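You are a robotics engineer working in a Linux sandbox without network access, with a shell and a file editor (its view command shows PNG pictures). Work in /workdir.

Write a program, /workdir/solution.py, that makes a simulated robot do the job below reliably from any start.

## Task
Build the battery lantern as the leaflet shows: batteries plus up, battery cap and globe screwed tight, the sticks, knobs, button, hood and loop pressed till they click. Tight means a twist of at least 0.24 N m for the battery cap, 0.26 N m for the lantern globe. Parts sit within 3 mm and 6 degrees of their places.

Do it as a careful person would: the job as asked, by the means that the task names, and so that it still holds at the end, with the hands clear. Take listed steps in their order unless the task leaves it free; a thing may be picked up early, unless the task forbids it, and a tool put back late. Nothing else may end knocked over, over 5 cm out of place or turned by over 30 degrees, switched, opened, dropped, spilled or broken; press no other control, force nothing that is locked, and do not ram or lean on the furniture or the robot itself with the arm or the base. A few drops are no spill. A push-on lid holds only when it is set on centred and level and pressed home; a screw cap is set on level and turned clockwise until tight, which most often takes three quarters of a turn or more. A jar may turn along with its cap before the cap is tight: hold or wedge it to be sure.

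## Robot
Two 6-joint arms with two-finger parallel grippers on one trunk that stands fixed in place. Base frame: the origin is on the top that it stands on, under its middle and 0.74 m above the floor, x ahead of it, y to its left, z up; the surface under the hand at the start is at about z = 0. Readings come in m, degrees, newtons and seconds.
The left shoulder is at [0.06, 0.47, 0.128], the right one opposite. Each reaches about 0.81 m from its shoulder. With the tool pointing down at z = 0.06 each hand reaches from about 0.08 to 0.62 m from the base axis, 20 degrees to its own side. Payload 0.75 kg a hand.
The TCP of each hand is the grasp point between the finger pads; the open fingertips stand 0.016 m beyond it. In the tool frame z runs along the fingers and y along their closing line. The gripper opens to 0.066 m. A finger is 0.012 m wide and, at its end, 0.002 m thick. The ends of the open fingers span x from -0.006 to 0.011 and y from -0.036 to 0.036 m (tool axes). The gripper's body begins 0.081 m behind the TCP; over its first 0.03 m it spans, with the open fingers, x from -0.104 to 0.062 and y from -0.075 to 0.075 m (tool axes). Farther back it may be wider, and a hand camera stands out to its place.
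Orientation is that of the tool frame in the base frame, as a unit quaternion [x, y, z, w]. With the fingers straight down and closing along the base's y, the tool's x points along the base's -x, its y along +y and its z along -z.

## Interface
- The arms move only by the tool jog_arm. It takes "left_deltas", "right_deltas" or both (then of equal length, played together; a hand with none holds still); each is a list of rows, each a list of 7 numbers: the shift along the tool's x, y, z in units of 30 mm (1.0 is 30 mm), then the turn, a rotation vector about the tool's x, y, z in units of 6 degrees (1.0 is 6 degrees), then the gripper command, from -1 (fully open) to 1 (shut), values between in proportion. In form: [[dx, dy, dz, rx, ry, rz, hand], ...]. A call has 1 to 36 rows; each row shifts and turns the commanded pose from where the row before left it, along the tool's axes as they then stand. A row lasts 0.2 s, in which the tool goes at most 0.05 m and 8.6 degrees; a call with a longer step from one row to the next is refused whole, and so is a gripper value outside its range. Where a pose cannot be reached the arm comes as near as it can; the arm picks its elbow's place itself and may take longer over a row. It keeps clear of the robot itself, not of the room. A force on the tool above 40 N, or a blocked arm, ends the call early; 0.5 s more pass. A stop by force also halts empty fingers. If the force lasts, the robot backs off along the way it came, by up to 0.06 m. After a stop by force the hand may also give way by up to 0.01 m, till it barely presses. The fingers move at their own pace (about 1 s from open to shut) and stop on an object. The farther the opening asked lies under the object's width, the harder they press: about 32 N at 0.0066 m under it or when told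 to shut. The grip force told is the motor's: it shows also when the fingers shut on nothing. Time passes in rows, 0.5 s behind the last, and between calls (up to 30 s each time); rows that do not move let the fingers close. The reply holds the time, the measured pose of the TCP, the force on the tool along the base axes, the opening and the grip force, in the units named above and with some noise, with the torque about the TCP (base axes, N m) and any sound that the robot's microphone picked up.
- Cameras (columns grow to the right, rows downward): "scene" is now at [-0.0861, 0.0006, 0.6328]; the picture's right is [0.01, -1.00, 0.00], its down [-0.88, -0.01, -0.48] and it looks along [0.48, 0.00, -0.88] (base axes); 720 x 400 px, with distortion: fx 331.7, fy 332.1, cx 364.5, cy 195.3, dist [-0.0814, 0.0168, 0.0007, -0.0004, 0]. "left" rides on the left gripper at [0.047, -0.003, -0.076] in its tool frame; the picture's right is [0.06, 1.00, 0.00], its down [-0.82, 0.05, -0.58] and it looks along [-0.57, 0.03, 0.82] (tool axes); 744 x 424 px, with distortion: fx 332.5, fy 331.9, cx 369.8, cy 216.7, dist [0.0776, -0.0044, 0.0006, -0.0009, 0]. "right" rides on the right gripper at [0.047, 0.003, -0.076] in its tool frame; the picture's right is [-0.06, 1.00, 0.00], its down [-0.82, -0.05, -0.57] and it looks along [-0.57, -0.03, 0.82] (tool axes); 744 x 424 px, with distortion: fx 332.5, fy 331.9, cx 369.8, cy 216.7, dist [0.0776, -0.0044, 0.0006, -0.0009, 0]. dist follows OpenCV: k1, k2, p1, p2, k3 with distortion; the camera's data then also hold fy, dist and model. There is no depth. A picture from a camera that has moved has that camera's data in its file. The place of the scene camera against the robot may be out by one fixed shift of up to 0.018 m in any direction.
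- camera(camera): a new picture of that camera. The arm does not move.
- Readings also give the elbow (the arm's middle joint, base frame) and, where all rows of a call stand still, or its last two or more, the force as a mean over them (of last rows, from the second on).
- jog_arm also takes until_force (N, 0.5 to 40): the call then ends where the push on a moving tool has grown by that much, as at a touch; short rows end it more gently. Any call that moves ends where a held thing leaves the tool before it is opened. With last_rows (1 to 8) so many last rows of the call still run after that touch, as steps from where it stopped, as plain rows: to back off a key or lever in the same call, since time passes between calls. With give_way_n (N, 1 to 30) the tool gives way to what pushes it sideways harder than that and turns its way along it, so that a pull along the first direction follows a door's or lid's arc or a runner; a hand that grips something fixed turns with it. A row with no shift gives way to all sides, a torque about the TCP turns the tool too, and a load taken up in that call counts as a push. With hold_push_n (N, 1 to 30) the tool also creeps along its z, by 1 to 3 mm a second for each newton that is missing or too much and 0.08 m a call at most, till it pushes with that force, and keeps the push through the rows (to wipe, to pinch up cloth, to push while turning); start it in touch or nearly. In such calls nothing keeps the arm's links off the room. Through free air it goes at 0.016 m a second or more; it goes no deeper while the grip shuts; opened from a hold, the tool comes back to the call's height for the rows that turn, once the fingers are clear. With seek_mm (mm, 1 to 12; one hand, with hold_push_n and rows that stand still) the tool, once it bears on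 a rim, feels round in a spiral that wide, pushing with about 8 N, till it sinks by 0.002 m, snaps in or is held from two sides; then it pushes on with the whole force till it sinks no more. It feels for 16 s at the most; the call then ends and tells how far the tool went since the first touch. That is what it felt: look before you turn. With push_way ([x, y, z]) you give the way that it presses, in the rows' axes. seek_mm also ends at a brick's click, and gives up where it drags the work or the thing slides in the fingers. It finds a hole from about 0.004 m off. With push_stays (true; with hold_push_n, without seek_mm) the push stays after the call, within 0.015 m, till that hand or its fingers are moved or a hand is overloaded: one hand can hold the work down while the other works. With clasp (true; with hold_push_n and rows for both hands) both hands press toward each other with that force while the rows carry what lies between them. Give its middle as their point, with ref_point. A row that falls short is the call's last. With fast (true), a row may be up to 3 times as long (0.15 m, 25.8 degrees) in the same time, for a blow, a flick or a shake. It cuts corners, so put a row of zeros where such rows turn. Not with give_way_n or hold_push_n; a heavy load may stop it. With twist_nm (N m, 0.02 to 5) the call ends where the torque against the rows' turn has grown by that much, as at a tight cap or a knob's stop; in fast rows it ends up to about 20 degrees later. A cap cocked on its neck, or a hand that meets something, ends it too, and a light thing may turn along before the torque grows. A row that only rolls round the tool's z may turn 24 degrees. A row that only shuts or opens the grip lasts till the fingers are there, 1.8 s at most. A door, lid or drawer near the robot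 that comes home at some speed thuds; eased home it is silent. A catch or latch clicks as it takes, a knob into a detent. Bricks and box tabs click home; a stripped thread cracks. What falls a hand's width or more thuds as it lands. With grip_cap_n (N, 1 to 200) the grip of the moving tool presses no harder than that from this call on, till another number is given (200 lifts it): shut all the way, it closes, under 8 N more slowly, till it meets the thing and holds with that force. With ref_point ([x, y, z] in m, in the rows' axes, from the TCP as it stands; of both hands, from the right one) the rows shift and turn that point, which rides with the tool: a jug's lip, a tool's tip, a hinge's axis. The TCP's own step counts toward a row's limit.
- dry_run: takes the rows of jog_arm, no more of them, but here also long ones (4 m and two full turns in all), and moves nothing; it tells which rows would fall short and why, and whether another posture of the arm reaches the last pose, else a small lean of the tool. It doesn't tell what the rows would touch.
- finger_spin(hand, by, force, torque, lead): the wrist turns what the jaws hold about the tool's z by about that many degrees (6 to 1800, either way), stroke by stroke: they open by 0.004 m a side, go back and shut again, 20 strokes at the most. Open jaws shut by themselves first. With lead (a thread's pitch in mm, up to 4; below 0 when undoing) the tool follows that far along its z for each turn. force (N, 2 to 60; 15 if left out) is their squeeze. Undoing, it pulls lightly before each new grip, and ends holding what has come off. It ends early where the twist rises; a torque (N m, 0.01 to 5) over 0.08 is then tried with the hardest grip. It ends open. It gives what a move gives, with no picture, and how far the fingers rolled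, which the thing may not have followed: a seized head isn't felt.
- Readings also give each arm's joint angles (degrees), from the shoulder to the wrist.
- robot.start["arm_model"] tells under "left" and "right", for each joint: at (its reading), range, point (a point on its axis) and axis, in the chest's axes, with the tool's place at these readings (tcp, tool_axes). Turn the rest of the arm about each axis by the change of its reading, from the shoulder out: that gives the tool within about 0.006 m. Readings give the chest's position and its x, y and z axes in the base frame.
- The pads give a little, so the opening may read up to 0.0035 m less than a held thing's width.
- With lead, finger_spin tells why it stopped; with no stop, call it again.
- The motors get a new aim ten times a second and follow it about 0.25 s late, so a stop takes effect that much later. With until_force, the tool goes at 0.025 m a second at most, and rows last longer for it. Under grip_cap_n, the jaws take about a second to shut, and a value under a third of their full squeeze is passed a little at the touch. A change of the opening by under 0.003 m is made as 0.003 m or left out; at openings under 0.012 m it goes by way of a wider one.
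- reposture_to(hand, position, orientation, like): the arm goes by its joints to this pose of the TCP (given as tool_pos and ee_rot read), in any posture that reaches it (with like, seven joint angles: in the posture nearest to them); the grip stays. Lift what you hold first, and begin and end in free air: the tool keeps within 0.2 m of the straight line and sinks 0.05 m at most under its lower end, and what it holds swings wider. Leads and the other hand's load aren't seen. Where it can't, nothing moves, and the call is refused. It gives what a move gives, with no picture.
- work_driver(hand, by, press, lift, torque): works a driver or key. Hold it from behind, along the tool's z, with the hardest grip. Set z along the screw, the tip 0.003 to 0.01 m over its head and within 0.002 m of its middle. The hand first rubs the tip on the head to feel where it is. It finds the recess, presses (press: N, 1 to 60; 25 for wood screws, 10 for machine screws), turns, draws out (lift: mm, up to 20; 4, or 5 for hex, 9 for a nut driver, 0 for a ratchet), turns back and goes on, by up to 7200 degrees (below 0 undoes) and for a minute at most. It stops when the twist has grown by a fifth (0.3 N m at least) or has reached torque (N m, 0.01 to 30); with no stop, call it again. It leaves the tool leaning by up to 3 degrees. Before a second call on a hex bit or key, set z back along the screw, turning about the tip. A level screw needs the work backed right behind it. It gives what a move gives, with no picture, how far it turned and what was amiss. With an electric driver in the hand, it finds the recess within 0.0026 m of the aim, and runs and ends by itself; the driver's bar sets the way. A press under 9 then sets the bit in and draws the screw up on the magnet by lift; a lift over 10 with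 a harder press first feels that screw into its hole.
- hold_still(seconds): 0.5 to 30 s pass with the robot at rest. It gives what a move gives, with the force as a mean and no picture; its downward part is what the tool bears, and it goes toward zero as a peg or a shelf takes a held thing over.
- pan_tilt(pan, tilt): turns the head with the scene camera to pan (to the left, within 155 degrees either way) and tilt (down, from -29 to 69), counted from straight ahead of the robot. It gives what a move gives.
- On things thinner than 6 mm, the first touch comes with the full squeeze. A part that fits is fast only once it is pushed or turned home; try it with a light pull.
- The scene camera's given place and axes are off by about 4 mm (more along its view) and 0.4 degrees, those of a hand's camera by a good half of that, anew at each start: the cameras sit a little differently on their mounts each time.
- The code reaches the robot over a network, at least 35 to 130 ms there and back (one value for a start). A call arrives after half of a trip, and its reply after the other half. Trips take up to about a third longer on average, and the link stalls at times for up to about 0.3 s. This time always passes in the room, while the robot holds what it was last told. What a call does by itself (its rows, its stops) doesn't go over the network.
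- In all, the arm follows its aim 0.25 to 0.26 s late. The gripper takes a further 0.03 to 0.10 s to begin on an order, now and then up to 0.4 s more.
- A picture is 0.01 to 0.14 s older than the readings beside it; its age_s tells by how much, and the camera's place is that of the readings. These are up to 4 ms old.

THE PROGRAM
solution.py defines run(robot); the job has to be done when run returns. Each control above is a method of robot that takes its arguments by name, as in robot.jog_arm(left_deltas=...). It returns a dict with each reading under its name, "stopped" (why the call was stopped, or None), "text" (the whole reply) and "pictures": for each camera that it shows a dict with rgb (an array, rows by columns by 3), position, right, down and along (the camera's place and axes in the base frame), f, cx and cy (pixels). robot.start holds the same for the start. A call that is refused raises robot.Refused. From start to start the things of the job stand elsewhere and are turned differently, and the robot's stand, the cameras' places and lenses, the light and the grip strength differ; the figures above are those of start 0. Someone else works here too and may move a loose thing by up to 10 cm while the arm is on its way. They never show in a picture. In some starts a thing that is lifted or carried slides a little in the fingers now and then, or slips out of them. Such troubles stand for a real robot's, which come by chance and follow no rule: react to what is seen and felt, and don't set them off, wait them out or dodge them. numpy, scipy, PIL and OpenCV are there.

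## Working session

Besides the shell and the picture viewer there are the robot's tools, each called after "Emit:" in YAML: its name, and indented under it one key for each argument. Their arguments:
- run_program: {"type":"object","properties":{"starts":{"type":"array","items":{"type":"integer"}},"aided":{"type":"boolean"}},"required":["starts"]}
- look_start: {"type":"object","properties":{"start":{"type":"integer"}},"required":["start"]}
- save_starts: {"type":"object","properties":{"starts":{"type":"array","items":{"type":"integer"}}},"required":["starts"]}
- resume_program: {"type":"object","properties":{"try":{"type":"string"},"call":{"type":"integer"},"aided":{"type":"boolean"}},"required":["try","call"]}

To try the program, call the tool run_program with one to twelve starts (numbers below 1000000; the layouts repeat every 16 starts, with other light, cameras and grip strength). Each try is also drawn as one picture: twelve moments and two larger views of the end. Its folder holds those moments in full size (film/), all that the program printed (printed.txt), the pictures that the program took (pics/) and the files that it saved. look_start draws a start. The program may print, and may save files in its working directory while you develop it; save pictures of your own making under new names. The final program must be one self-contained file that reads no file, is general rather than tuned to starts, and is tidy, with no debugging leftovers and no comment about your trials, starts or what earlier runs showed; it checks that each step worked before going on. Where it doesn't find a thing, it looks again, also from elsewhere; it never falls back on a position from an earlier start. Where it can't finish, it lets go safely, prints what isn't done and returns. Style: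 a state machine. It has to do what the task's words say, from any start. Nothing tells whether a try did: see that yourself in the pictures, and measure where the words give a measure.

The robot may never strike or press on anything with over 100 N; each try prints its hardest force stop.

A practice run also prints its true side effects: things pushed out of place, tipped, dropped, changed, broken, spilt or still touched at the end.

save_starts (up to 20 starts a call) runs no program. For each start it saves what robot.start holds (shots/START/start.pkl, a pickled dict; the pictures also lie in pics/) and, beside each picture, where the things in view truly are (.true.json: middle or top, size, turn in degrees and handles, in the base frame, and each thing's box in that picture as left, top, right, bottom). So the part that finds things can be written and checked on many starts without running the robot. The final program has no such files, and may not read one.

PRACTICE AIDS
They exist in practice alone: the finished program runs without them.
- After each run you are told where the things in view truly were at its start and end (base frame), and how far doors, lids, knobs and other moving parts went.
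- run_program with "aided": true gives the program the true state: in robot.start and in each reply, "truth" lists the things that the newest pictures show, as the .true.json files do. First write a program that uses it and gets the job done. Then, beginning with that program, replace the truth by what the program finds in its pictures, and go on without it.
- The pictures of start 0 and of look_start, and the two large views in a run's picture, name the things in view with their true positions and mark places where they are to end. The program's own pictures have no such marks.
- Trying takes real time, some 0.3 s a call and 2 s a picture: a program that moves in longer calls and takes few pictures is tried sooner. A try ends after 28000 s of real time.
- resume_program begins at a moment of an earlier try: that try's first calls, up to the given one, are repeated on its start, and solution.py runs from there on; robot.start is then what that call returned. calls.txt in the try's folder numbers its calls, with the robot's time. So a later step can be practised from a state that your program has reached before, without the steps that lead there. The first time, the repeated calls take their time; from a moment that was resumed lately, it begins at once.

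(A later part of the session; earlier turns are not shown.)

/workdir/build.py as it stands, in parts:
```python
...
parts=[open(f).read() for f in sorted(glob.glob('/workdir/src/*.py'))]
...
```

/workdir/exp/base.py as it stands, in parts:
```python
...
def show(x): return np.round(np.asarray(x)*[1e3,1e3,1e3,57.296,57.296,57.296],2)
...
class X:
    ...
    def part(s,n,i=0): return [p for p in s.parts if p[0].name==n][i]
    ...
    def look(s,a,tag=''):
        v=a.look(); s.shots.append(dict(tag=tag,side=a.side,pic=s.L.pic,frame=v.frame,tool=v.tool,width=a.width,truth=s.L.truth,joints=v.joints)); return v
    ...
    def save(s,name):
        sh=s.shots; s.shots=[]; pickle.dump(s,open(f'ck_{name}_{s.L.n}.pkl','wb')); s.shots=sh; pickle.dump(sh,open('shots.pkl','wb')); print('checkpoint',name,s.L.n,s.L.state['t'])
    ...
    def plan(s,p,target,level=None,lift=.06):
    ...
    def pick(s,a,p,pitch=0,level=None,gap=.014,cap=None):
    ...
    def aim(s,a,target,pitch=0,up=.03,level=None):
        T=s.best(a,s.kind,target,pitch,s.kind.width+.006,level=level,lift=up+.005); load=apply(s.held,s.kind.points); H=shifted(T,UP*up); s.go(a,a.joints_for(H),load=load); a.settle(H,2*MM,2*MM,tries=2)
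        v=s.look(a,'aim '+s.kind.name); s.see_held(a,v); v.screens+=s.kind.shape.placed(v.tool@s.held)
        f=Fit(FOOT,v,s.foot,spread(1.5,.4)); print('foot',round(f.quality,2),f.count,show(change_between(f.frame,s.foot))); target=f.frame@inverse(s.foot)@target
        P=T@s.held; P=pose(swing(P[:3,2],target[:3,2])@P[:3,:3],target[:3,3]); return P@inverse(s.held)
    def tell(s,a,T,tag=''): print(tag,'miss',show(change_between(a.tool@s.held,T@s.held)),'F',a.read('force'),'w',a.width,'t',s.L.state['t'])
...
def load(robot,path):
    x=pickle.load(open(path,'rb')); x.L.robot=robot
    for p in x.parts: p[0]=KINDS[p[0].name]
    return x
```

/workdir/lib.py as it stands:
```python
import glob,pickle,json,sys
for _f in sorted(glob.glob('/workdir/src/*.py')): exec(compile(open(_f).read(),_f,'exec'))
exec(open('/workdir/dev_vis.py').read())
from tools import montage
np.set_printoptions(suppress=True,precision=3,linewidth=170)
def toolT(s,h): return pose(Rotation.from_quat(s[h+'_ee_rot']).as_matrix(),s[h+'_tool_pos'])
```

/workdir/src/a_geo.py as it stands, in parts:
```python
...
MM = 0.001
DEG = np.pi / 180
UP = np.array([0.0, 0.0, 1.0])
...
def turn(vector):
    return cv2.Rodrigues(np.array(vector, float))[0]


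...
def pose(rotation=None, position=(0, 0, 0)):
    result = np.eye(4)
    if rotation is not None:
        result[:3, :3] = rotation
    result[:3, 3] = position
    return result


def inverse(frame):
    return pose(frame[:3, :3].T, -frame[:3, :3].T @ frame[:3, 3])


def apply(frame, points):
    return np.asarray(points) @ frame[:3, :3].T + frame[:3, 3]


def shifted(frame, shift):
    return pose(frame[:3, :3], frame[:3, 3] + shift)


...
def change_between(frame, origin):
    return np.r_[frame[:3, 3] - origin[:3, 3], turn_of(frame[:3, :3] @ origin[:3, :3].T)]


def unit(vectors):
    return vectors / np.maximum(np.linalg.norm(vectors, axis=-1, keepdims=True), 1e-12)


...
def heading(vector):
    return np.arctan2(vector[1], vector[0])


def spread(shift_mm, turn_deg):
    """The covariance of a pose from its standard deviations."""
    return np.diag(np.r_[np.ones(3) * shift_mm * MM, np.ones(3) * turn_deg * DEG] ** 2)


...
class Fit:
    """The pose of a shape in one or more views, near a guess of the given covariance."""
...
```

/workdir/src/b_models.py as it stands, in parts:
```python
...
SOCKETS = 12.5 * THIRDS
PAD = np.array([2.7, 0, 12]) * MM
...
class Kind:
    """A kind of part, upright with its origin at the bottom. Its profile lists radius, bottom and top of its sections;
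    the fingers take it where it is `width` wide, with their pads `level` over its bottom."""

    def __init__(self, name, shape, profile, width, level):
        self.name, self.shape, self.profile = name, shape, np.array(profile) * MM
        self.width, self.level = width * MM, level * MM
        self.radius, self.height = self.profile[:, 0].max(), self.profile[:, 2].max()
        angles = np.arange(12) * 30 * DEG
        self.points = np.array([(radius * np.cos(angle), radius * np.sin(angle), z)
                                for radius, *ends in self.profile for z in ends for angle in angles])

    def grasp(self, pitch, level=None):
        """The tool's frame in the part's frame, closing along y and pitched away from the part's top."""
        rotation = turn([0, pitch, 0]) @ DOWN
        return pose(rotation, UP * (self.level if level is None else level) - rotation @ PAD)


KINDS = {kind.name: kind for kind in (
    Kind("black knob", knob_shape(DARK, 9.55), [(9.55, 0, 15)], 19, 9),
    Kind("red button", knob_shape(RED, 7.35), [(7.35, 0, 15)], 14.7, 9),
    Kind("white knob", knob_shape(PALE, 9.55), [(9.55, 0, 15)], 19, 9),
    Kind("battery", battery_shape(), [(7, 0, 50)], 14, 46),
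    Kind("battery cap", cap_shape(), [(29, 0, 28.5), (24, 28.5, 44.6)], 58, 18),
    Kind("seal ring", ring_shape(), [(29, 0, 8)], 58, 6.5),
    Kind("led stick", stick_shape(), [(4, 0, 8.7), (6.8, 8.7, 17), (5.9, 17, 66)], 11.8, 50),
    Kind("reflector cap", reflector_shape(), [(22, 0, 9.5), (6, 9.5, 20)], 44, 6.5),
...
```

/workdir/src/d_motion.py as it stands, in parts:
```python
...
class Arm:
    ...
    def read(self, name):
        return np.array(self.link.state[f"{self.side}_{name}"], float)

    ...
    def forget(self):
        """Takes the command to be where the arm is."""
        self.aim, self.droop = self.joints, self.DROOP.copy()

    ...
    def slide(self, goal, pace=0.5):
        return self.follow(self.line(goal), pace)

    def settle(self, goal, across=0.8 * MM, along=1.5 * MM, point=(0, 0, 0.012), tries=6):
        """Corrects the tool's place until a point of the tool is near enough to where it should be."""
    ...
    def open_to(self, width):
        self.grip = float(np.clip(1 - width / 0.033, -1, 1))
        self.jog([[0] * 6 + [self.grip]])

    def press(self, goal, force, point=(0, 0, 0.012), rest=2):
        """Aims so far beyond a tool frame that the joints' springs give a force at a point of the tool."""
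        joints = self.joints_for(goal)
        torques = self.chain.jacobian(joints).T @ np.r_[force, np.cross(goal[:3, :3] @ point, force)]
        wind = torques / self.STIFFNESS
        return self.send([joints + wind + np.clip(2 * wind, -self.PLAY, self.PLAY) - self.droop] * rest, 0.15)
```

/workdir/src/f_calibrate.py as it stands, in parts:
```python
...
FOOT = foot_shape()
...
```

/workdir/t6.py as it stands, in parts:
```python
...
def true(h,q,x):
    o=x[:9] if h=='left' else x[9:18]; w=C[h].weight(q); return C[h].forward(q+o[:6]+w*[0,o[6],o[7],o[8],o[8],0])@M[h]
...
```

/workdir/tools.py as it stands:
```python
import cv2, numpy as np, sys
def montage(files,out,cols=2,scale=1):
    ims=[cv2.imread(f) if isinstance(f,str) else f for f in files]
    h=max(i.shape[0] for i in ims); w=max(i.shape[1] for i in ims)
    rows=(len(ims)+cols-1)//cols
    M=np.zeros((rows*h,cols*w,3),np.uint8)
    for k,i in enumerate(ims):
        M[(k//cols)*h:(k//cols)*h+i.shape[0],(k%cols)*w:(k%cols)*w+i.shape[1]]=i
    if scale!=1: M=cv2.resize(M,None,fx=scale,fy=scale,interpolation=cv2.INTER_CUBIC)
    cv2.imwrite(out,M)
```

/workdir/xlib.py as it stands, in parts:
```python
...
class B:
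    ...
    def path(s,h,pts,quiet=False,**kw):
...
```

```bash
cd /workdir && cat src/f_calibrate.py exp/base.py exp/e3.py v.py
```

```text
# ---------------------------------------------------------------- calibration

FOOT = foot_shape()


def spins(count):
    """Frames turned about z in even steps."""
    return np.array([pose(turn(UP * 2 * np.pi * index / count)) for index in range(count)])


def viewing_tools(arm, point, distances, pitches, count=24, aside=28 * DEG):
    """Tool frames from which the hand's camera has a point well in view, beside the fingers."""
    sight = np.array([-np.sin(aside), 0, np.cos(aside)])
    tools = [pose(rotation, -rotation @ (arm.mount[:3, 3] + distance * sight))
             for rotation in (turn([0, pitch * DEG, 0]) @ DOWN for pitch in pitches) for distance in distances]
    return (pose(None, point) @ spins(count)[:, None] @ np.array(tools)).reshape(-1, 4, 4)


FLAW_SIZES = np.r_[[0.03] * 6, [0.015] * 3]
SIGHTING_NOISE = np.r_[[0.35 * MM] * 3, [0.13 * DEG] * 3]


def calibration_postures(arm, foot, blocks, count=7):
    """The postures from which pictures of the foot tell most about the arm's flaws, in a short order."""
    joints = arm.joints_for(viewing_tools(arm, foot[:3, 3] + 0.02 * UP, (0.19, 0.24, 0.29), (-45, -25, 0, 20, 35), 12))
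    joints = joints[comfortable(arm, joints)]
    joints = joints[room(arm, joints, hand_points(0.066), blocks) > 0.039]
    back = np.linalg.inv(arm.tool_at(joints)) @ foot
    slopes = np.array([[change_between(frame, foot) for frame in arm.tool_at(joints, arm.flaws + step * 1e-4) @ back]
                       for step in np.diag(FLAW_SIZES)]).transpose(1, 2, 0) / 1e-4
    slopes = np.concatenate([slopes, np.tile(np.eye(6)[:, [0, 1, 5]] * 0.02, (len(joints), 1, 1))], 2) / SIGHTING_NOISE[:, None]
    gains, known, chosen = slopes.transpose(0, 2, 1) @ slopes, np.eye(12), []
    for _ in range(count):
        chosen.append(np.linalg.slogdet(known + gains)[1].argmax())
        known = known + gains[chosen[-1]]
        gains[chosen[-1]] = 0
    order = [joints[index] for index in chosen]
    order.sort(key=lambda posture: posture[5] - posture[0])
    return order if abs(order[0] - arm.joints)[5] < abs(order[-1] - arm.joints)[5] else order[::-1]


def fit_mount(arm, views):
    """Places the camera on the hand by the outlines of the open fingers."""
    for view in views:
        view.frame, view.screens = np.eye(4), []
    fit = Fit(finger_shape(66), views, inverse(arm.told_mount), spread(3, 0.25), scales=(12, 9, 6, 4, 3, 2, 1, 1))
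    if fit.quality > 0.3:
        arm.mount = inverse(fit.frame)


def fit_flaws(sightings, guess):
    """Sets the arms' flaws from sightings {arm: [(joints, the foot in the camera's frame)]}; returns the foot's frame."""
    def foot_of(values):
        return nudged(guess, np.r_[values[:2], 0, 0, 0, values[2]])

    def misses(values):
        found = [values[:3] / [0.03, 0.03, 0.1], values[3:4] / 0.01]
        for (arm, seen), flaws in zip(sightings.items(), values[4:].reshape(-1, 9)):
            found.append(flaws / FLAW_SIZES)
            if seen:
                joints, frames = (np.array(column) for column in zip(*seen))
                frames[:, :3, 3] *= 1 + values[3]
                found += [change_between(frame, foot_of(values)) / SIGHTING_NOISE for frame in arm.tool_at(joints, flaws) @ arm.mount @ frames]
        return np.concatenate(found)

    result = least_squares(misses, np.r_[np.zeros(4), *(arm.flaws for arm in sightings)], x_scale=0.01, loss="soft_l1", f_scale=2)
    for arm, flaws in zip(sightings, result.x[4:].reshape(-1, 9)):
        arm.flaws = flaws
    return foot_of(result.x)
import pickle,base64,time,zlib
np.set_printoptions(suppress=True,precision=2,linewidth=170)
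def show(x): return np.round(np.asarray(x)*[1e3,1e3,1e3,57.296,57.296,57.296],2)
class DLink(Link):
    n=0; verbose=False
    def call(self,control,**a):
        r=super().call(control,**a); self.n+=1
        extra=[l for l in r['text'].split('\n') if l and not l.startswith(('t:','left_','right_','chest','head','stops so','left joints','right joints'))]
        if 'snap' in r['text'] and not hasattr(self,'kk'): self.kk=1; print([k for k in r if not k.startswith(('left_','right_'))])
        if extra: print('   >>',self.n,r['t'],' | '.join(extra)[:400])
        self.state={k:v for k,v in r.items() if k!='pictures'}
        if r.get('truth'): self.truth=r['truth']
        return r
    def view(self,camera):
        r=self.robot.camera(camera=camera); self.n+=1; self.truth=r.get('truth'); self.pic=r['pictures'][camera]
        return View(self.pic)
    def __getstate__(self): return {k:v for k,v in self.__dict__.items() if k not in('robot','pic')}
class X:
    def __init__(s,robot):
        s.L=DLink(robot); s.A={h:Arm(s.L,h) for h in('left','right')}; s.shots=[]
        th=robot.start['truth']; th=th['things'] if isinstance(th,dict) else th
        s.parts=[]
        for t in th:
            n={'lantern globe':'globe','lantern hood':'hood'}.get(t['name'],t['name'])
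            if n=='lantern foot': s.foot=pose(None,[*t['centre'][:2],0])
            if n in KINDS:
                R=turn(UP*t['yaw']*DEG)@turn([t['tilt']*DEG,0,0]); k=KINDS[n]; F=pose(R,np.array(t['centre'])-R[:,2]*k.height/2)
                if t['tilt']==0 and n!='led stick': F[2,3]=0
                if not any(p[0] is k and np.linalg.norm(p[1]-F)<.005 for p in s.parts): s.parts.append([k,F])
        print([p[0].name for p in s.parts])
    def part(s,n,i=0): return [p for p in s.parts if p[0].name==n][i]
    def blocks(s,skip=None):
        f=s.foot; b=[Block(f,0,0,.006,(.075,.065)),Block(f,.011,0,.0195,(.045,.033)),Block(f@pose(None,[.016,0,0]),.029,0,.042),Block(f@pose(None,[.016,0,0]),.025,0,.054),
           Block(np.eye(4),.06,0,.03),Block(np.eye(4),.04,0,.65),Block(f@pose(None,[.07,.25,0]),0,0,.025,(.045,.075)),Block(f@pose(turn([0,.3,0]),[.25,0,0]),0,0,.28,(.03,.28))]
        for h in s.A.values(): b.append(Block(pose(None,h.chain.shoulder*[1,1,0]),.09,0,.17))
        for p in s.parts:
            if p is not skip: b+=blocks_of(*p)
        return b
    def go(s,a,q,skip=None,load=None):
        pts=hand_points(a.width)
        if load is not None: pts=np.vstack([pts,load])
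        t=time.time(); way,short=route(a,q,pts,s.blocks(skip))
        if short>0: print('route short',short)
        a.follow(way)
    def look(s,a,tag=''):
        v=a.look(); s.shots.append(dict(tag=tag,side=a.side,pic=s.L.pic,frame=v.frame,tool=v.tool,width=a.width,truth=s.L.truth,joints=v.joints)); return v
    def park(s,a):
        k=1 if a.side=='left' else -1; s.go(a,a.joints_for(pose(DOWN,[.3,.52*k,.24])))
    def calibrate(s):
        sight={a:[] for a in s.A.values()}; truth=s.foot.copy()
        for a in s.A.values(): s.park(a)
        for a in s.A.values():
            views=[]
            for q in calibration_postures(a,s.foot,s.blocks()):
                s.go(a,q); v=s.look(a,'foot'); n=len(sight[a])
                f=Fit(FOOT,v,s.foot,spread(10,3),search=70 if n<3 else 25,scales=(8,6,5,4,3,2,1.5,1,1)); print(a.side,q/DEG,round(f.quality,2),show(change_between(f.frame,s.foot)))
                if f.quality>.45: sight[a].append((v.joints,inverse(v.frame)@f.frame))
                views.append(v)
                if len(views) in(1,7): fit_mount(a,views)
                s.foot=fit_flaws(sight,s.foot)
            print(a.flaws/DEG,show(change_between(a.mount,a.told_mount)),show(change_between(s.foot,truth)))
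            s.park(a)
    def save(s,name):
        sh=s.shots; s.shots=[]; pickle.dump(s,open(f'ck_{name}_{s.L.n}.pkl','wb')); s.shots=sh; pickle.dump(sh,open('shots.pkl','wb')); print('checkpoint',name,s.L.n,s.L.state['t'])
    def best(s,a,kind,frame,pitch,opening,skip=None,level=None,lift=.06):
        T,c=stance(a,frame@spins(36)@kind.grasp(pitch*DEG,level),opening,s.blocks(skip),lift); print('best',kind.name,a.joints_for(T)/DEG,round(c,2)); assert np.isfinite(c); return T
    def plan(s,p,target,level=None,lift=.06):
        out=[]; kind=p[0]
        for a in s.A.values():
            for pitch in range(-60,61,10):
                G=spins(36)@kind.grasp(pitch*DEG,level)
                out.append((stance(a,p[1]@G,min(.066,kind.width+.014),s.blocks(p),.06)[1]+stance(a,target@G,kind.width+.006,s.blocks(p),lift)[1],a.side,pitch))
        out.sort(); print('plan',kind.name,[(round(float(c),1),b,d) for c,b,d in out[:3]]); a=s.A[out[0][1]]; o=[b for b in s.A.values() if b is not a][0]
        if abs(o.tool[1,3])<.5: s.park(o)
        return a,out[0][2]
    def pick(s,a,p,pitch=0,level=None,gap=.014,cap=None):
        kind,F=p; T=s.best(a,kind,F,pitch,min(.066,kind.width+gap),p,level)
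        a.grip=-1.; q=a.joints_for(viewing_tools(a,apply(F,[0,0,kind.height/2]),(.15+kind.height/3,.18+kind.height/3),(-40,-30,-20,-10,0,10,20),aside=22*DEG)); c=strain(a,q,hand_points(.066),s.blocks())+np.nan_to_num(((q-a.joints_for(T))**2).sum(1))*5; s.go(a,q[c.argmin()]); v=s.look(a,'find '+kind.name)
        f=Fit(kind.shape,v,F,spread([8,8,1.2],[.3,.3,20]),search=25); print('found',round(f.quality,2),show(change_between(f.frame,F)))
        if f.quality<.3 and kind.name!='globe':
            s.L.view('scene'); th=s.L.truth; th=th['things'] if isinstance(th,dict) else th
            t=min([t for t in th if kind.name in t['name']],key=lambda t:np.linalg.norm(t['centre']-F[:3,3])); d=(t['centre']-apply(F,[0,0,kind.height/2]))*[1,1,0]
            if np.linalg.norm(d)>.01: p[1]=shifted(F,d); return s.pick(a,p,pitch,level,gap,cap)
        T=shifted(T,(f.frame[:3,3]-F[:3,3])*[1,1,.5]); p[1]=shifted(F,(f.frame[:3,3]-F[:3,3])*[1,1,.5])
        a.grip=float(max(-1,1-(kind.width+gap)/.033)); H=shifted(T,UP*(apply(F,kind.points)[:,2].max()-T[2,3]+.024)); s.go(a,a.joints_for(H)); a.settle(H,1.5*MM,3*MM,tries=3); a.slide(T); print('settled',a.settle(T,1*MM,1*MM),show(change_between(a.tool,T)))
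        a.grip=1.; a.jog([[0]*6+[1.]],**({} if cap is None else dict(grip_cap_n=cap))); print('width',a.width,a.read('finger_force'))
        s.held=inverse(a.tool)@p[1]; s.held[1,3]=0; a.slide(shifted(T,UP*.05)); print('width',a.width); s.parts=[o for o in s.parts if o is not p]; s.kind=kind
        s.see_held(a)
    def see_held(s,a,v=None):
        v=v or s.look(a,'held '+s.kind.name); R=np.kron(np.eye(2),v.tool[:3,:3])
        f=Fit(s.kind.shape,v,v.tool@s.held,R@spread([2,.3,1],[.5,3,20])@R.T); new=inverse(v.tool)@f.frame; print('held',round(f.quality,2),f.count,show(change_between(new,s.held)),new[:3,3]*1e3); s.held=new
    def aim(s,a,target,pitch=0,up=.03,level=None):
        T=s.best(a,s.kind,target,pitch,s.kind.width+.006,level=level,lift=up+.005); load=apply(s.held,s.kind.points); H=shifted(T,UP*up); s.go(a,a.joints_for(H),load=load); a.settle(H,2*MM,2*MM,tries=2)
        v=s.look(a,'aim '+s.kind.name); s.see_held(a,v); v.screens+=s.kind.shape.placed(v.tool@s.held)
        f=Fit(FOOT,v,s.foot,spread(1.5,.4)); print('foot',round(f.quality,2),f.count,show(change_between(f.frame,s.foot))); target=f.frame@inverse(s.foot)@target
        P=T@s.held; P=pose(swing(P[:3,2],target[:3,2])@P[:3,:3],target[:3,3]); return P@inverse(s.held)
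    def tell(s,a,T,tag=''): print(tag,'miss',show(change_between(a.tool@s.held,T@s.held)),'F',a.read('force'),'w',a.width,'t',s.L.state['t'])
import sys,types
sol=types.ModuleType('sol'); sys.modules['sol']=sol
for _k,_v in list(globals().items()):
    if isinstance(_v,type) and _v.__module__==__name__: _v.__module__='sol'; setattr(sol,_k,_v)
def load(robot,path):
    x=pickle.load(open(path,'rb')); x.L.robot=robot
    for p in x.parts: p[0]=KINDS[p[0].name]
    return x
def capfit(x,a,G,tag='cap'):
    v=x.look(a,tag); K=KINDS['battery cap']
    fs=[Fit(K.shape,v,G@pose(turn(UP*k*15*DEG)),spread([1.5,1.5,1.5],[.3,.3,10]),scales=(5,4,3,2,1,1)) for k in range(8)]; f=max(fs,key=lambda f:f.quality)
    t=x.L.truth; t=t['things'] if isinstance(t,dict) else t
    print('capfit',round(f.quality,2),f.frame[:3,3]*1e3,heading(f.frame[:3,0])/DEG%120,[(o['centre'],o['yaw'],(o['yaw']+90)%120) for o in t if o['name']=='battery cap']); return f.frame
def run(robot):
    x=load(robot,'/workdir/runs/014_start0/ck_cap_326.pkl'); a=x.A['right']; x.parts=[p for p in x.parts if not(p[0].name=='battery')]
    G=capfit(x,a,x.foot@pose(None,np.r_[NECK,46.5]*MM)); R=a.tool[:3,:3]; R=swing(R[:,2],-UP)@R; T=pose(R,G[:3,3]+UP*.03)
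    a.slide(shifted(T,UP*.03)); a.settle(shifted(T,UP*.03)); a.slide(T); a.settle(T)
    for k in range(2):
        r=x.L.call('finger_spin',hand=a.side,by=720,lead=3,torque=.35); print(show(change_between(a.tool,T)),a.read('torque')); capfit(x,a,G)
    a.forget(); a.grip=-1.; a.slide(shifted(a.tool,UP*.05)); G=capfit(x,a,shifted(G,-UP*.002)); x.cap=G; x.parts.append([KINDS['battery cap'],G]); x.save('cap')
    p=x.part('seal ring'); S=G@pose(None,[0,0,.0285]); a,pitch=x.plan(p,S)
    x.pick(a,p,0,cap=4); T=x.aim(a,S,0,up=.04); H=shifted(T,UP*.022); a.slide(H); a.settle(H,point=x.held[:3,3]); x.tell(a,T); x.look(a,'hover'); x.T=T; x.save('ringhover')
    for z in(.014,.008,.004,0): a.slide(shifted(T,UP*z)); x.tell(a,T,z)
    x.look(a,'set'); a.open_to(.066); a.slide(shifted(a.tool,UP*.05)); x.look(a,'after'); x.save('ring'); x.park(a); x.L.view('scene')
from lib import *
def shots(run): return pickle.load(open(glob.glob(f'runs/{run}*/shots.pkl')[0],'rb'))
def view_of(s):
    v=View(s['pic']); v.frame=s['frame']; v.screens=finger_screens(s['width'],s['tool']); return v
def img(s,box=None,sc=1,g=.7):
    im=(255*(s['pic']['rgb'][::-1,::-1,::-1]/255.)**g).astype(np.uint8)
    if box: im=im[box[1]:box[3],box[0]:box[2]]
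    return cv2.resize(im,None,fx=sc,fy=sc,interpolation=cv2.INTER_AREA if sc<1 else cv2.INTER_CUBIC)
if __name__=='__main__':
    S=shots(sys.argv[1]); print([(i,s['tag']) for i,s in enumerate(S)])
    idx=eval(sys.argv[2]); kw=eval('dict(%s)'%(sys.argv[3] if len(sys.argv)>3 else '')); cols=kw.pop('cols',2)
    montage([img(S[i],**kw) for i in idx],'tmp/a.png',cols)
```

```bash
cd /workdir && cat lib.py dev_vis.py build.py; python - <<'E'
import json
d=json.load(open('start0/pics/000_scene.true.json')) if __import__('os').path.exists('start0/pics/000_scene.true.json') else json.load(open('shots/0/pics/000_scene.true.json'))
for t in d['things']: print(t)
E
ls start0/pics shots/0/pics; tail -30 runs/015_start0/printed.txt
```

```text
import glob,pickle,json,sys
for _f in sorted(glob.glob('/workdir/src/*.py')): exec(compile(open(_f).read(),_f,'exec'))
exec(open('/workdir/dev_vis.py').read())
from tools import montage
np.set_printoptions(suppress=True,precision=3,linewidth=170)
def toolT(s,h): return pose(Rotation.from_quat(s[h+'_ee_rot']).as_matrix(),s[h+'_tool_pos'])
def overlay(shape,view,T,sc=3,box=None,flip=True,more=(),pad=12,gamma=0.6):
    uv=Outline(shape,view,T).pixels
    if box is None:
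        q=np.vstack([uv]+[Outline(a,view,b).pixels for a,b in more])
        if not len(q): q=np.array([[20,20],[700,400]])
        box=[max(0,int(q[:,0].min())-pad),max(0,int(q[:,1].min())-pad),int(q[:,0].max())+pad,int(q[:,1].max())+pad]
    im=(255*(view.image[box[1]:box[3],box[0]:box[2],::-1]/255.)**gamma).astype(np.uint8)
    if sc>20: sc=sc/max(im.shape[:2])
    im=cv2.resize(im,None,fx=sc,fy=sc,interpolation=cv2.INTER_CUBIC)
    for q,c in [(uv,(255,0,255))]+[(Outline(a,view,b).pixels,(255,255,0)) for a,b in more]:
        for p in (q-box[:2]+0.5)*sc-0.5: cv2.circle(im,(int(p[0]*16),int(p[1]*16)),18,c,-1,cv2.LINE_AA,4)
    return np.ascontiguousarray(im[::-1,::-1]) if flip else im
def calib(build,G,free,groups,poses,cov,scales=(3,2,2,1.5,1,1,1),gsd=2.0,T0s=None,quiet=False):
    """joint fit of geometry (mm) and poses; groups = list of view lists that share a pose"""
    G=dict(G); G0=dict(G); poses=list(poses); T0s=T0s or list(poses); L=np.linalg.inv(cov); m=len(free)
    groups=[g if isinstance(g,list) else [g] for g in groups]
    for sg in scales:
        sh=build(G); alt=[build({**G,k:G[k]+0.01}) for k in free]; A=np.eye(m)/gsd**2; b=-np.array([G[k]-G0[k] for k in free])/gsd**2; keep=[]; res=[]
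        for g,T,T0 in zip(groups,poses,T0s):
            Jp=[];Jg=[];W=[];O=[]
            for v in g:
                o=Outline(sh,v,T)
                if not len(o.index): continue
                off,w=o.match(sg); eye=apply(inverse(T),v.eye); Jp.append(o.slopes(T))
                Jg.append(np.array([((v.project(apply(T,a.outline(eye)[0][o.index]))-o.pixels)*o.normals).sum(1)/0.01 for a in alt]).T)
                W.append(o.weights*w/(1+(off/(0.5*sg))**2)); O.append(off); res.append((o.weights*w*(abs(off)<1)).sum()/o.weights.sum())
            Jp,Jg,ww,off=np.vstack(Jp),np.vstack(Jg),np.concatenate(W),np.concatenate(O)
            Hp=np.linalg.inv(Jp.T@(Jp*ww[:,None])+L); Hpg=Jp.T@(Jg*ww[:,None]); bp=Jp.T@(ww*off)-L@change_between(T,T0)
            A+=Jg.T@(Jg*ww[:,None])-Hpg.T@Hp@Hpg; b+=Jg.T@(ww*off)-Hpg.T@Hp@bp; keep.append((Hp,Hpg,bp))
        dg=np.linalg.solve(A,b)
        for k,d in zip(free,dg): G[k]+=d
        poses=[nudged(T,Hp@(bp-Hpg@dg)) for T,(Hp,Hpg,bp) in zip(poses,keep)]
    sdv=np.sqrt(np.diag(np.linalg.inv(A)))
    if not quiet: print(', '.join(f'{k}={G[k]:.2f}({s:.2f})' for k,s in zip(free,sdv)),'q',np.round(res,2) if len(res)<12 else np.round(np.percentile(res,[0,25,50,100]),2))
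    return G,poses
def show(x): return np.round(np.asarray(x)*[1e3,1e3,1e3,57.296,57.296,57.296],2)
import glob,sys
parts=[open(f).read() for f in sorted(glob.glob('/workdir/src/*.py'))]
for f in sys.argv[1:]: parts.append(open(f).read())
open('/workdir/solution.py','w').write('\n'.join(p.rstrip('\n')+'\n' for p in parts))
{'name': 'battery', 'centre': [0.265, 0.136, 0.025], 'size': [0.014, 0.014, 0.05], 'yaw': -92.0, 'tilt': 0, 'foot_top_z': [0.0, 0.05], 'box': [301, 171, 311, 188]}
{'name': 'battery', 'centre': [0.117, 0.061, 0.025], 'size': [0.014, 0.014, 0.05], 'yaw': 13.0, 'tilt': 0, 'foot_top_z': [0.0, 0.05], 'box': [332, 237, 341, 252]}
{'name': 'battery', 'centre': [0.287, 0.203, 0.025], 'size': [0.014, 0.014, 0.05], 'yaw': -106.0, 'tilt': 0, 'foot_top_z': [0.0, 0.05], 'box': [271, 162, 283, 179]}
{'name': 'seal ring', 'centre': [0.407, -0.18, 0.004], 'size': [0.058, 0.057, 0.008], 'yaw': -34.0, 'tilt': 0, 'foot_top_z': [0.0, 0.008], 'box': [429, 124, 454, 145]}
{'name': 'reflector cap', 'centre': [0.273, -0.155, 0.01], 'size': [0.044, 0.044, 0.02], 'yaw': -167.0, 'tilt': 0, 'foot_top_z': [0.0, 0.02], 'box': [427, 172, 447, 192]}
{'name': 'battery cap', 'centre': [0.121, -0.089, 0.023], 'size': [0.058, 0.058, 0.045], 'yaw': -106.0, 'tilt': 0, 'foot_top_z': [0.0, 0.045], 'box': [396, 228, 427, 261]}
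{'name': 'led stick', 'centre': [0.407, 0.268, 0.044], 'size': [0.013, 0.013, 0.066], 'yaw': -90.0, 'tilt': 0, 'foot_top_z': [0.011, 0.077], 'box': [248, 112, 260, 132]}
{'name': 'led stick', 'centre': [0.407, 0.22, 0.044], 'size': [0.013, 0.013, 0.066], 'yaw': -90.0, 'tilt': 0, 'foot_top_z': [0.011, 0.077], 'box': [268, 112, 279, 132]}
{'name': 'led stick', 'centre': [0.407, 0.172, 0.044], 'size': [0.013, 0.013, 0.066], 'yaw': -90.0, 'tilt': 0, 'foot_top_z': [0.011, 0.077], 'box': [289, 112, 299, 132]}
{'name': 'lantern globe', 'centre': [0.189, 0.02, 0.028], 'size': [0.057, 0.056, 0.088], 'yaw': -8.0, 'tilt': 90, 'foot_top_z': [-0.001, 0.056], 'box': [334, 194, 380, 227]}
{'name': 'lantern hood', 'centre': [0.329, -0.369, 0.019], 'size': [0.072, 0.072, 0.037], 'yaw': 7.0, 'tilt': 0, 'foot_top_z': [0.0, 0.037], 'box': [509, 148, 540, 176]}
{'name': 'carry loop', 'centre': [0.088, 0.31, 0.006], 'size': [0.031, 0.018, 0.041], 'yaw': 2.0, 'tilt': 103, 'foot_top_z': [-0.009, 0.022], 'box': [201, 252, 224, 267]}
{'name': 'black knob', 'centre': [0.153, 0.135, 0.008], 'size': [0.019, 0.019, 0.015], 'yaw': 168.0, 'tilt': 0, 'foot_top_z': [0.0, 0.015], 'box': [297, 225, 307, 236]}
{'name': 'red button', 'centre': [0.344, 0.369, 0.008], 'size': [0.015, 0.015, 0.015], 'yaw': -72.0, 'tilt': 0, 'foot_top_z': [0.0, 0.015], 'box': [208, 149, 217, 158]}
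{'name': 'white knob', 'centre': [0.334, 0.102, 0.008], 'size': [0.019, 0.019, 0.015], 'yaw': 27.0, 'tilt': 0, 'foot_top_z': [0.0, 0.015], 'box': [320, 153, 329, 163]}
{'name': 'lantern foot', 'centre': [0.315, -0.03, 0.03], 'size': [0.088, 0.112, 0.048], 'yaw': -90.0, 'tilt': 0, 'foot_top_z': [0.006, 0.054], 'box': [362, 139, 401, 187]}
shots/0/pics:
000_left.json
000_left.png
000_left.true.json
000_right.json
000_right.png
000_right.true.json
000_scene.json
000_scene.png
000_scene.true.json

start0/pics:
000_left.json
000_left.png
000_right.json
000_right.png
000_scene.json
000_scene.png
capfit 0.7 [334.29 -27.74  46.02] 94.46292818989939 [([0.332, -0.029, 0.069], -116.0, 94.0)]
   >> 342 569.2 fingers rolled: 13.0 | strokes: 2 | stopped: the twist at the wrist rose to the torque asked for
[ -0.99  -1.33  -0.83  -0.7    0.11 -19.56] [-0.02  0.    0.01]
capfit 0.67 [333.48 -28.17  45.84] 82.10000031658264 [([0.331, -0.03, 0.069], -128.0, 82.0)]
   >> 344 581.5 fingers rolled: 0.0 | strokes: 2 | stopped: the twist at the wrist rose to the torque asked for
[ -0.07  -0.95  -1.65  -0.39  -0.23 -26.82] [ 0.01  0.02 -0.03]
capfit 0.61 [333.64 -27.99  45.52] 81.9043228839209 [([0.331, -0.03, 0.069], -128.0, 82.0)]
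capfit 0.72 [333.85 -28.1   45.9 ] 81.96364612470194 [([0.331, -0.03, 0.069], -128.0, 82.0)]
checkpoint cap 347 584.1
plan seal ring [(6.7, 'right', 0), (inf, 'left', -60), (inf, 'left', -50)]
best seal ring [40.64 27.54 91.78 -2.19 60.78  6.83] 4.8
found 0.99 [ 2.68  1.73 -0.59 -0.03  0.01 -0.05]
settled True [-0.78  0.09 -0.35 -0.21  0.18  0.05]
width 0.035 1.4
width 0.0288
held 0.12 124 [ 0.11 -0.04  0.57  0.02  0.82 -0.4 ] [ 2.48 -0.04 18.84]
best seal ring [59.12 35.95 62.08 -2.41 82.18 -0.62] 1.87
held 0.12 123 [ 0.26 -0.03  0.11 -0.02  0.7   0.74] [ 2.75 -0.08 18.94]
foot 0.28 323 [ 0.53 -0.09 -0.51 -0.44 -0.24  0.  ]
 miss [ 0.   -0.18 22.33  0.   -0.   -0.08] F [ 0.2 -0.8  0.2] w 0.0288 t 609.0
checkpoint ringhover 365 609.0
0.014 miss [ 0.49  0.73 16.32  0.37 -0.19 -0.13] F [-0.6  0.6  1.8] w 0.0288 t 610.2
0.008 miss [ 0.75  0.79 13.2   0.32 -0.35 -0.05] F [-0.9  0.   6.1] w 0.0288 t 611.4
0.004 miss [ 0.83  0.82 13.2   0.69 -0.54 -0.17] F [-2.1 -3.  11.2] w 0.0288 t 612.5
0 miss [ 0.82  0.94 13.09  1.06 -0.74 -0.03] F [-2.5 -3.2 18.3] w 0.0288 t 613.7
checkpoint ring 373 617.1
```

View /workdir/start0/pics/000_scene.png

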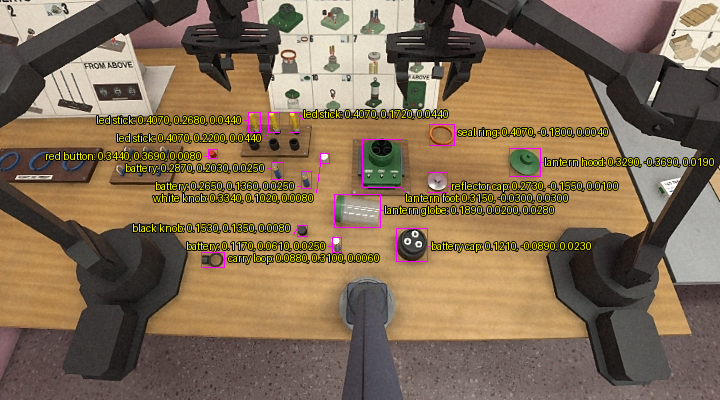

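```bash
cd /workdir && python v.py 015 "[-5,-3,-2,-1]" "box=(170,60,570,400),sc=0.9,cols=2"
```

```text
[(0, 'cap'), (1, 'cap'), (2, 'cap'), (3, 'cap'), (4, 'find seal ring'), (5, 'held seal ring'), (6, 'aim seal ring'), (7, 'hover'), (8, 'set'), (9, 'after')]
```

View /workdir/tmp/a.png

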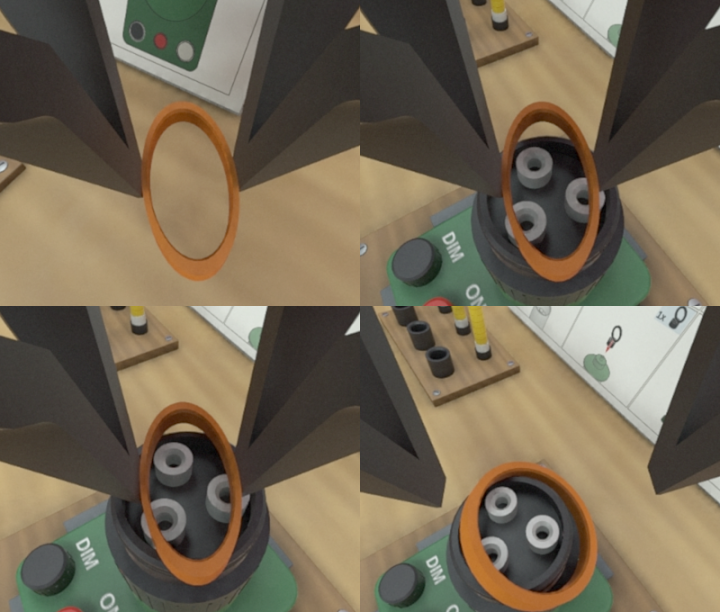

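```bash
cd /workdir && python - <<'E'
import re
s=open('src/b_models.py').read()
s=s.replace('''    the fingers take it where it is `width` wide, with their pads `level` over its bottom."""

    def __init__(self, name, shape, profile, width, level):
        self.name, self.shape, self.profile = name, shape, np.array(profile) * MM
        self.width, self.level = width * MM, level * MM''','''    the fingers take it where it is `width` wide, with their pads `level` over its bottom and `aside` from its axis."""

    def __init__(self, name, shape, profile, width, level, aside=0):
        self.name, self.shape, self.profile = name, shape, np.array(profile) * MM
        self.width, self.level, self.aside = width * MM, level * MM, aside * MM''')
s=s.replace("return pose(rotation, UP * (self.level if level is None else level) - rotation @ PAD)","return pose(rotation, [0, self.aside, self.level if level is None else level] - rotation @ PAD)")
s=s.replace('[(29, 0, 8)], 58, 6.5)','[(29, 0, 8)], 4, 7, 27)').replace('11.8, 50)','11.8, 58)')
open('src/b_models.py','w').write(s)
s=open('exp/base.py').read()
s=s.replace("s.held[1,3]=0;","s.held[1,3]=-kind.aside;")
s=s.replace("def aim(s,a,target,pitch=0,up=.03,level=None):","def aim(s,a,target,pitch=0,up=.03,level=None,ref=None):")
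s=s.replace("f=Fit(FOOT,v,s.foot,spread(1.5,.4)); print('foot',round(f.quality,2),f.count,show(change_between(f.frame,s.foot))); target=f.frame@inverse(s.foot)@target",
 "sh,F=ref or (FOOT,s.foot); f=Fit(sh,v,F,spread(1.5,.4)); print('ref',round(f.quality,2),f.count,show(change_between(f.frame,F))); target=f.frame@inverse(F)@target; s.target=target")
s+='''
def truth(x,name):
    t=x.L.truth; t=t['things'] if isinstance(t,dict) else t
    return [(o['centre'],o['yaw'],o['tilt']) for o in t if name in o['name']]
def capfit(x,a,G,tag='cap'):
    v=x.look(a,tag); K=KINDS['battery cap']
    fs=[Fit(K.shape,v,G@pose(turn(UP*k*15*DEG)),spread([1.5,1.5,1.5],[.3,.3,10]),scales=(5,4,3,2,1,1)) for k in range(8)]; f=max(fs,key=lambda f:f.quality)
    print('capfit',round(f.quality,2),f.frame[:3,3]*1e3,heading(f.frame[:3,0])/DEG%120,truth(x,'battery cap')); return f.frame
'''
open('exp/base.py','w').write(s)
E
cat > exp/e4.py <<'E'
def run(robot):
    x=load(robot,'/workdir/runs/015_start0/ck_cap_347.pkl'); G=x.cap; CAP=KINDS['battery cap'].shape
    p=x.part('seal ring'); S=G@pose(None,[0,0,.0445]); a,pitch=x.plan(p,S)
    x.pick(a,p,0); T=x.aim(a,S,0,up=.025,ref=(CAP,G)); c=x.held[:3,3]
    P=T@x.held; away=unit((P[:3,3]-apply(T,PAD))*[1,1,0]); P=pose(turn(np.cross(UP,away)*6*DEG)@P[:3,:3],P[:3,3]); T=P@inverse(x.held)
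    H=shifted(T,UP*.008+away*.002); a.slide(H); a.settle(H,point=c); x.tell(a,T); x.look(a,'hover'); x.T=T; x.save('ringhover')
    a.slide(shifted(T,-UP*.002+away*.002)); x.tell(a,T)
    a.press(shifted(T,-UP*.003),-2*UP-1.5*away,point=c); x.tell(a,T); a.press(shifted(T,-UP*.004),-2*UP-1.5*away,point=c); x.tell(a,T)
    x.look(a,'set'); a.open_to(.012); a.forget(); a.slide(shifted(a.tool,UP*.05)); a.open_to(.066); x.look(a,'after'); print(truth(x,'ring')); x.save('ring')
    for i in range(3):
        p=x.part('led stick'); S=G@pose(None,np.r_[SOCKETS[i],35.9]*MM); a,pitch=x.plan(p,S)
        x.pick(a,p,pitch); T=x.aim(a,S,pitch,up=.03,ref=(CAP,G)); c=x.held[:3,3]
        H=shifted(T,UP*.012); a.slide(H); a.settle(H,point=c); x.tell(a,T); x.look(a,'hover'); a.slide(shifted(T,UP*.002)); x.tell(a,T)
        for F in (4,8,12,16,20,25,30):
            a.press(T,-F*UP,point=c); x.tell(a,T,F)
            if 'snap' in x.L.state['text']: break
        a.press(T,0*UP,point=c); x.look(a,'set'); a.open_to(.02); a.forget(); a.slide(shifted(a.tool,UP*.04)); x.look(a,'after'); print(truth(x,'stick')); x.parts.append([p[0],S]); x.save('stick')
E
python build.py exp/base.py exp/e4.py
```

```text
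(no output)
```

Emit:
resume_program:
  try: "runs/015_start0"
  call: 347
  aided: true

```text
start 0: the program ran to its end; ended at 728 s after 115 calls; force stops 0; side effects: none; picture: runs/016_start0/film.png
truly, at the start (base frame, m): battery middle [0.265, 0.136, 0.025], turned -92.0 degrees; battery middle [0.117, 0.061, 0.025], turned 13.0 degrees; battery middle [0.287, 0.203, 0.025], turned -106.0 degrees; seal ring middle [0.407, -0.18, 0.004], turned -34.0 degrees; reflector cap middle [0.273, -0.155, 0.01], turned -167.0 degrees; battery cap middle [0.121, -0.089, 0.023], turned -106.0 degrees; led stick middle [0.407, 0.268, 0.044], turned -90.0 degrees; led stick middle [0.407, 0.22, 0.044], turned -90.0 degrees; led stick middle [0.407, 0.172, 0.044], turned -90.0 degrees; lantern globe middle [0.189, 0.02, 0.028], turned -8.0 degrees; lantern hood middle [0.329, -0.369, 0.019], turned 7.0 degrees; carry loop middle [0.088, 0.31, 0.006], turned 2.0 degrees; black knob middle [0.153, 0.135, 0.008], turned 168.0 degrees; red button middle [0.344, 0.369, 0.008], turned -72.0 degrees; white knob middle [0.334, 0.102, 0.008], turned 27.0 degrees; lantern foot middle [0.315, -0.03, 0.03], turned -90.0 degrees
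truly, at the end (base frame, m): seal ring middle [0.331, -0.03, 0.079], turned -8.0 degrees; reflector cap middle [0.273, -0.155, 0.01], turned -167.0 degrees; battery cap middle [0.331, -0.03, 0.069], turned -128.0 degrees; led stick middle [0.32, -0.034, 0.116], turned -119.0 degrees; led stick middle [0.341, -0.037, 0.116], turned -57.0 degrees; led stick middle [0.333, -0.018, 0.116], turned -146.0 degrees; lantern globe middle [0.189, 0.02, 0.028], turned -8.0 degrees; lantern hood middle [0.329, -0.369, 0.019], turned 7.0 degrees; carry loop middle [0.088, 0.31, 0.006], turned 2.0 degrees; black knob middle [0.275, -0.003, 0.028], turned -163.0 degrees; red button middle [0.275, -0.031, 0.028], turned -67.0 degrees; white knob middle [0.276, -0.059, 0.028], turned 14.0 degrees; lantern foot middle [0.315, -0.03, 0.03], turned -89.0 degrees; lantern leaflet middle [0.573, 0.037, 0.133], turned -90.0 degrees; led driver middle [0.265, -0.725, 0.009], turned -78.0 degrees; brown kit box left side middle [0.253, -0.859, 0.002], turned to -0.0 degrees (shut 90.0, open 0.0)
truly, parts that move: brown kit box left side turns from 90 (shut) to 0 (open) degrees: -0 at the start, -0 to -0 on the way, -0 at the end
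1] F [-0.8  0.2 -0.7] w 0.0106 t 647.9
 miss [ 0.86 -1.32  6.62 -0.48 -0.08  0.02] F [-0.1  0.7  0.6] w 0.0106 t 649.1
4 miss [ 1.01 -1.24  4.53 -0.66 -0.13  0.04] F [ 0.1 -1.2  8.5] w 0.0106 t 650.7
   >> 400 651.6 heard: snap
8 miss [ 0.03  0.46 -0.3  -0.17  0.01  0.02] F [-0.4 -0.6  8.8] w 0.0106 t 651.6
[([0.32, -0.034, 0.116], -119.0, 1), ([0.407, 0.22, 0.044], -90.0, 0), ([0.407, 0.172, 0.044], -90.0, 0)]
checkpoint stick 405 656.0
plan led stick [(4.3, 'left', -20), (5.0, 'left', 20), (5.6, 'left', -30)]
best led stick [-35.09   7.21 112.38  -3.38  40.34   7.08] 0.83
found 0.91 [ 1.56  2.25 -0.55  0.04 -0.1  -0.02]
settled True [-0.23 -0.65 -0.39 -0.09  0.12  0.18]
width 0.0106 32.0
width 0.0106
held 0.76 70 [-1.07  0.34  0.17 -0.   -1.11  1.  ] [20.51  0.34 66.38]
best led stick [-66.77  40.44  45.25  16.37  83.55 -58.64] 2.64
route short 0.0049947087717328725
held 0.78 70 [-0.24  0.07  0.35  0.   -0.66  0.4 ] [20.26  0.41 66.73]
ref 0.43 113 [ 0.97  0.36  0.6   0.04  0.09 -0.04]
 miss [ 0.76 -0.05 11.13  0.1   0.03 -0.17] F [ 0.2 -0.6  0.1] w 0.0106 t 682.5
 miss [ 0.94 -0.42  7.24 -0.27 -0.19 -0.14] F [ 1.5 -2.5  5.7] w 0.0106 t 683.7
4 miss [ 1.03 -0.35  4.56 -0.52 -0.52 -0.19] F [ 0.4 -1.8 12.4] w 0.0106 t 685.2
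   >> 425 686.2 heard: snap
8 miss [ 0.24  0.58  0.95 -0.1  -0.19  0.23] F [-0.4  1.5  9.6] w 0.0106 t 686.2
[([0.32, -0.034, 0.116], -119.0, 0), ([0.341, -0.037, 0.116], -57.0, 1), ([0.407, 0.172, 0.044], -90.0, 0)]
checkpoint stick 430 690.4
plan led stick [(1.9, 'left', -20), (2.4, 'left', 20), (3.2, 'left', 10)]
best led stick [-40.91  12.12 105.44  -0.32  42.28  -0.72] 0.83
found 0.84 [ 1.68  2.42 -0.52  0.07 -0.09  0.  ]
settled True [-0.22 -0.71 -0.07 -0.25 -0.06  0.04]
width 0.0106 32.4
width 0.0106
held 0.7 70 [-0.89  0.42  0.33  0.   -2.    0.86] [20.42  0.42 66.76]
best led stick [-55.72  30.56  62.45 -14.72  72.13  45.38] 1.04
held 0.92 71 [ 0.39  0.03 -0.93  0.    0.65  0.1 ] [20.8   0.45 65.83]
ref 0.43 225 [-0.32 -0.09  1.11  0.25  0.07  0.02]
 miss [ 1.11 -0.6  13.12 -0.15 -0.28  0.08] F [ 1.2 -1.3 -0.1] w 0.0106 t 720.0
 miss [ 0.78 -0.41  7.51 -0.32 -0.27 -0.02] F [-0.2  0.5  1.8] w 0.0106 t 721.3
4 miss [ 0.83 -0.69  5.52 -0.55 -0.33  0.07] F [ 0.5 -0.3  8.9] w 0.0106 t 722.8
   >> 457 723.8 heard: snap
8 miss [ 0.62  0.43  1.11 -0.22 -0.16  0.2 ] F [ 0.6 -1.4 10.5] w 0.0106 t 723.8
[([0.32, -0.034, 0.116], -119.0, 0), ([0.341, -0.037, 0.116], -57.0, 1), ([0.333, -0.018, 0.116], -146.0, 0)]
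checkpoint stick 462 728.0
```

```bash
cd /workdir && head -42 runs/016_start0/printed.txt; python v.py 016 "[1,3,4,5,-4,-3,-2,-1]" "box=(200,60,540,400),sc=0.7,cols=4"
```

```text
plan seal ring [(7.7, 'right', 0), (inf, 'left', -60), (inf, 'left', -50)]
best seal ring [ 43.38  24.26  97.29  -2.19  58.53 -40.42] 3.99
found 0.99 [ 2.27  1.81 -0.83 -0.04 -0.   -0.03]
settled True [ 0.79  0.27  0.62  0.12 -0.25 -0.05]
width 0.0036 31.7
width 0.0036
held 0.9 90 [-0.56  0.41  0.19  0.63 -0.62  5.55] [  3.06 -26.59  19.87]
best seal ring [ 61.19  30.21  68.78  -2.41  81.22 -48.54] 3.74
held 0.87 88 [ 0.04  0.04  0.03  0.23  0.46 -0.67] [  3.1  -26.54  19.9 ]
ref 0.81 202 [-0.22  0.17 -0.03 -0.01  0.05 -0.03]
 miss [ 2.55  0.85  8.46 -0.19 -0.1   0.03] F [-1.3 -2.7 -1.5] w 0.0036 t 605.0
checkpoint ringhover 364 605.0
 miss [ 1.66  0.56 -2.02 -0.04 -0.09 -0.15] F [-1.6 -2.1 -0.9] w 0.0036 t 606.2
 miss [-0.94  0.49 -5.18 -0.12  0.4  -0.08] F [2.2 0.  1.9] w 0.0036 t 607.4
 miss [-0.84  0.19 -6.48 -0.12  0.4  -0.09] F [2.6 1.  3.1] w 0.0036 t 608.4
[([0.331, -0.03, 0.079], -7.0, 0)]
checkpoint ring 372 613.5
plan led stick [(1.7, 'left', -20), (2.2, 'left', 20), (3.8, 'left', -30)]
best led stick [-30.39   2.8  118.24  -0.58  38.77  -0.05] 0.83
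found 0.95 [ 1.25  2.4  -1.16  0.06 -0.06 -0.01]
settled True [ 0.21  0.64 -0.25  0.06  0.03  0.2 ]
width 0.0106 32.7
width 0.0106
held 0.86 69 [-0.39  0.25  0.6  -0.   -1.1   0.42] [20.86  0.25 67.17]
best led stick [-63.22  28.81  65.4    1.21  65.57  -5.22] 0.85
held 0.79 69 [ 0.19  0.05  0.05 -0.    0.75  0.29] [21.05  0.3  67.21]
ref 0.75 191 [ 0.16 -0.44  0.95  0.11  0.1  -0.03]
 miss [ 0.94  1.35 11.8   0.29 -0.12  0.01] F [-0.8  0.2 -0.7] w 0.0106 t 647.9
 miss [ 0.86 -1.32  6.62 -0.48 -0.08  0.02] F [-0.1  0.7  0.6] w 0.0106 t 649.1
4 miss [ 1.01 -1.24  4.53 -0.66 -0.13  0.04] F [ 0.1 -1.2  8.5] w 0.0106 t 650.7
   >> 400 651.6 heard: snap
8 miss [ 0.03  0.46 -0.3  -0.17  0.01  0.02] F [-0.4 -0.6  8.8] w 0.0106 t 651.6
[([0.32, -0.034, 0.116], -119.0, 1), ([0.407, 0.22, 0.044], -90.0, 0), ([0.407, 0.172, 0.044], -90.0, 0)]
checkpoint stick 405 656.0
plan led stick [(4.3, 'left', -20), (5.0, 'left', 20), (5.6, 'left', -30)]
best led stick [-35.09   7.21 112.38  -3.38  40.34   7.08] 0.83
found 0.91 [ 1.56  2.25 -0.55  0.04 -0.1  -0.02]
settled True [-0.23 -0.65 -0.39 -0.09  0.12  0.18]
width 0.0106 32.0
width 0.0106
held 0.76 70 [-1.07  0.34  0.17 -0.   -1.11  1.  ] [20.51  0.34 66.38]
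best led stick [-66.77  40.44  45.25  16.37  83.55 -58.64] 2.64
[(0, 'find seal ring'), (1, 'held seal ring'), (2, 'aim seal ring'), (3, 'hover'), (4, 'set'), (5, 'after'), (6, 'find led stick'), (7, 'held led stick'), (8, 'aim led stick'), (9, 'hover'), (10, 'set'), (11, 'after'), (12, 'find led stick'), (13, 'held led stick'), (14, 'aim led stick'), (15, 'hover'), (16, 'set'), (17, 'after'), (18, 'find led stick'), (19, 'held led stick'), (20, 'aim led stick'), (21, 'hover'), (22, 'set'), (23, 'after')]
```

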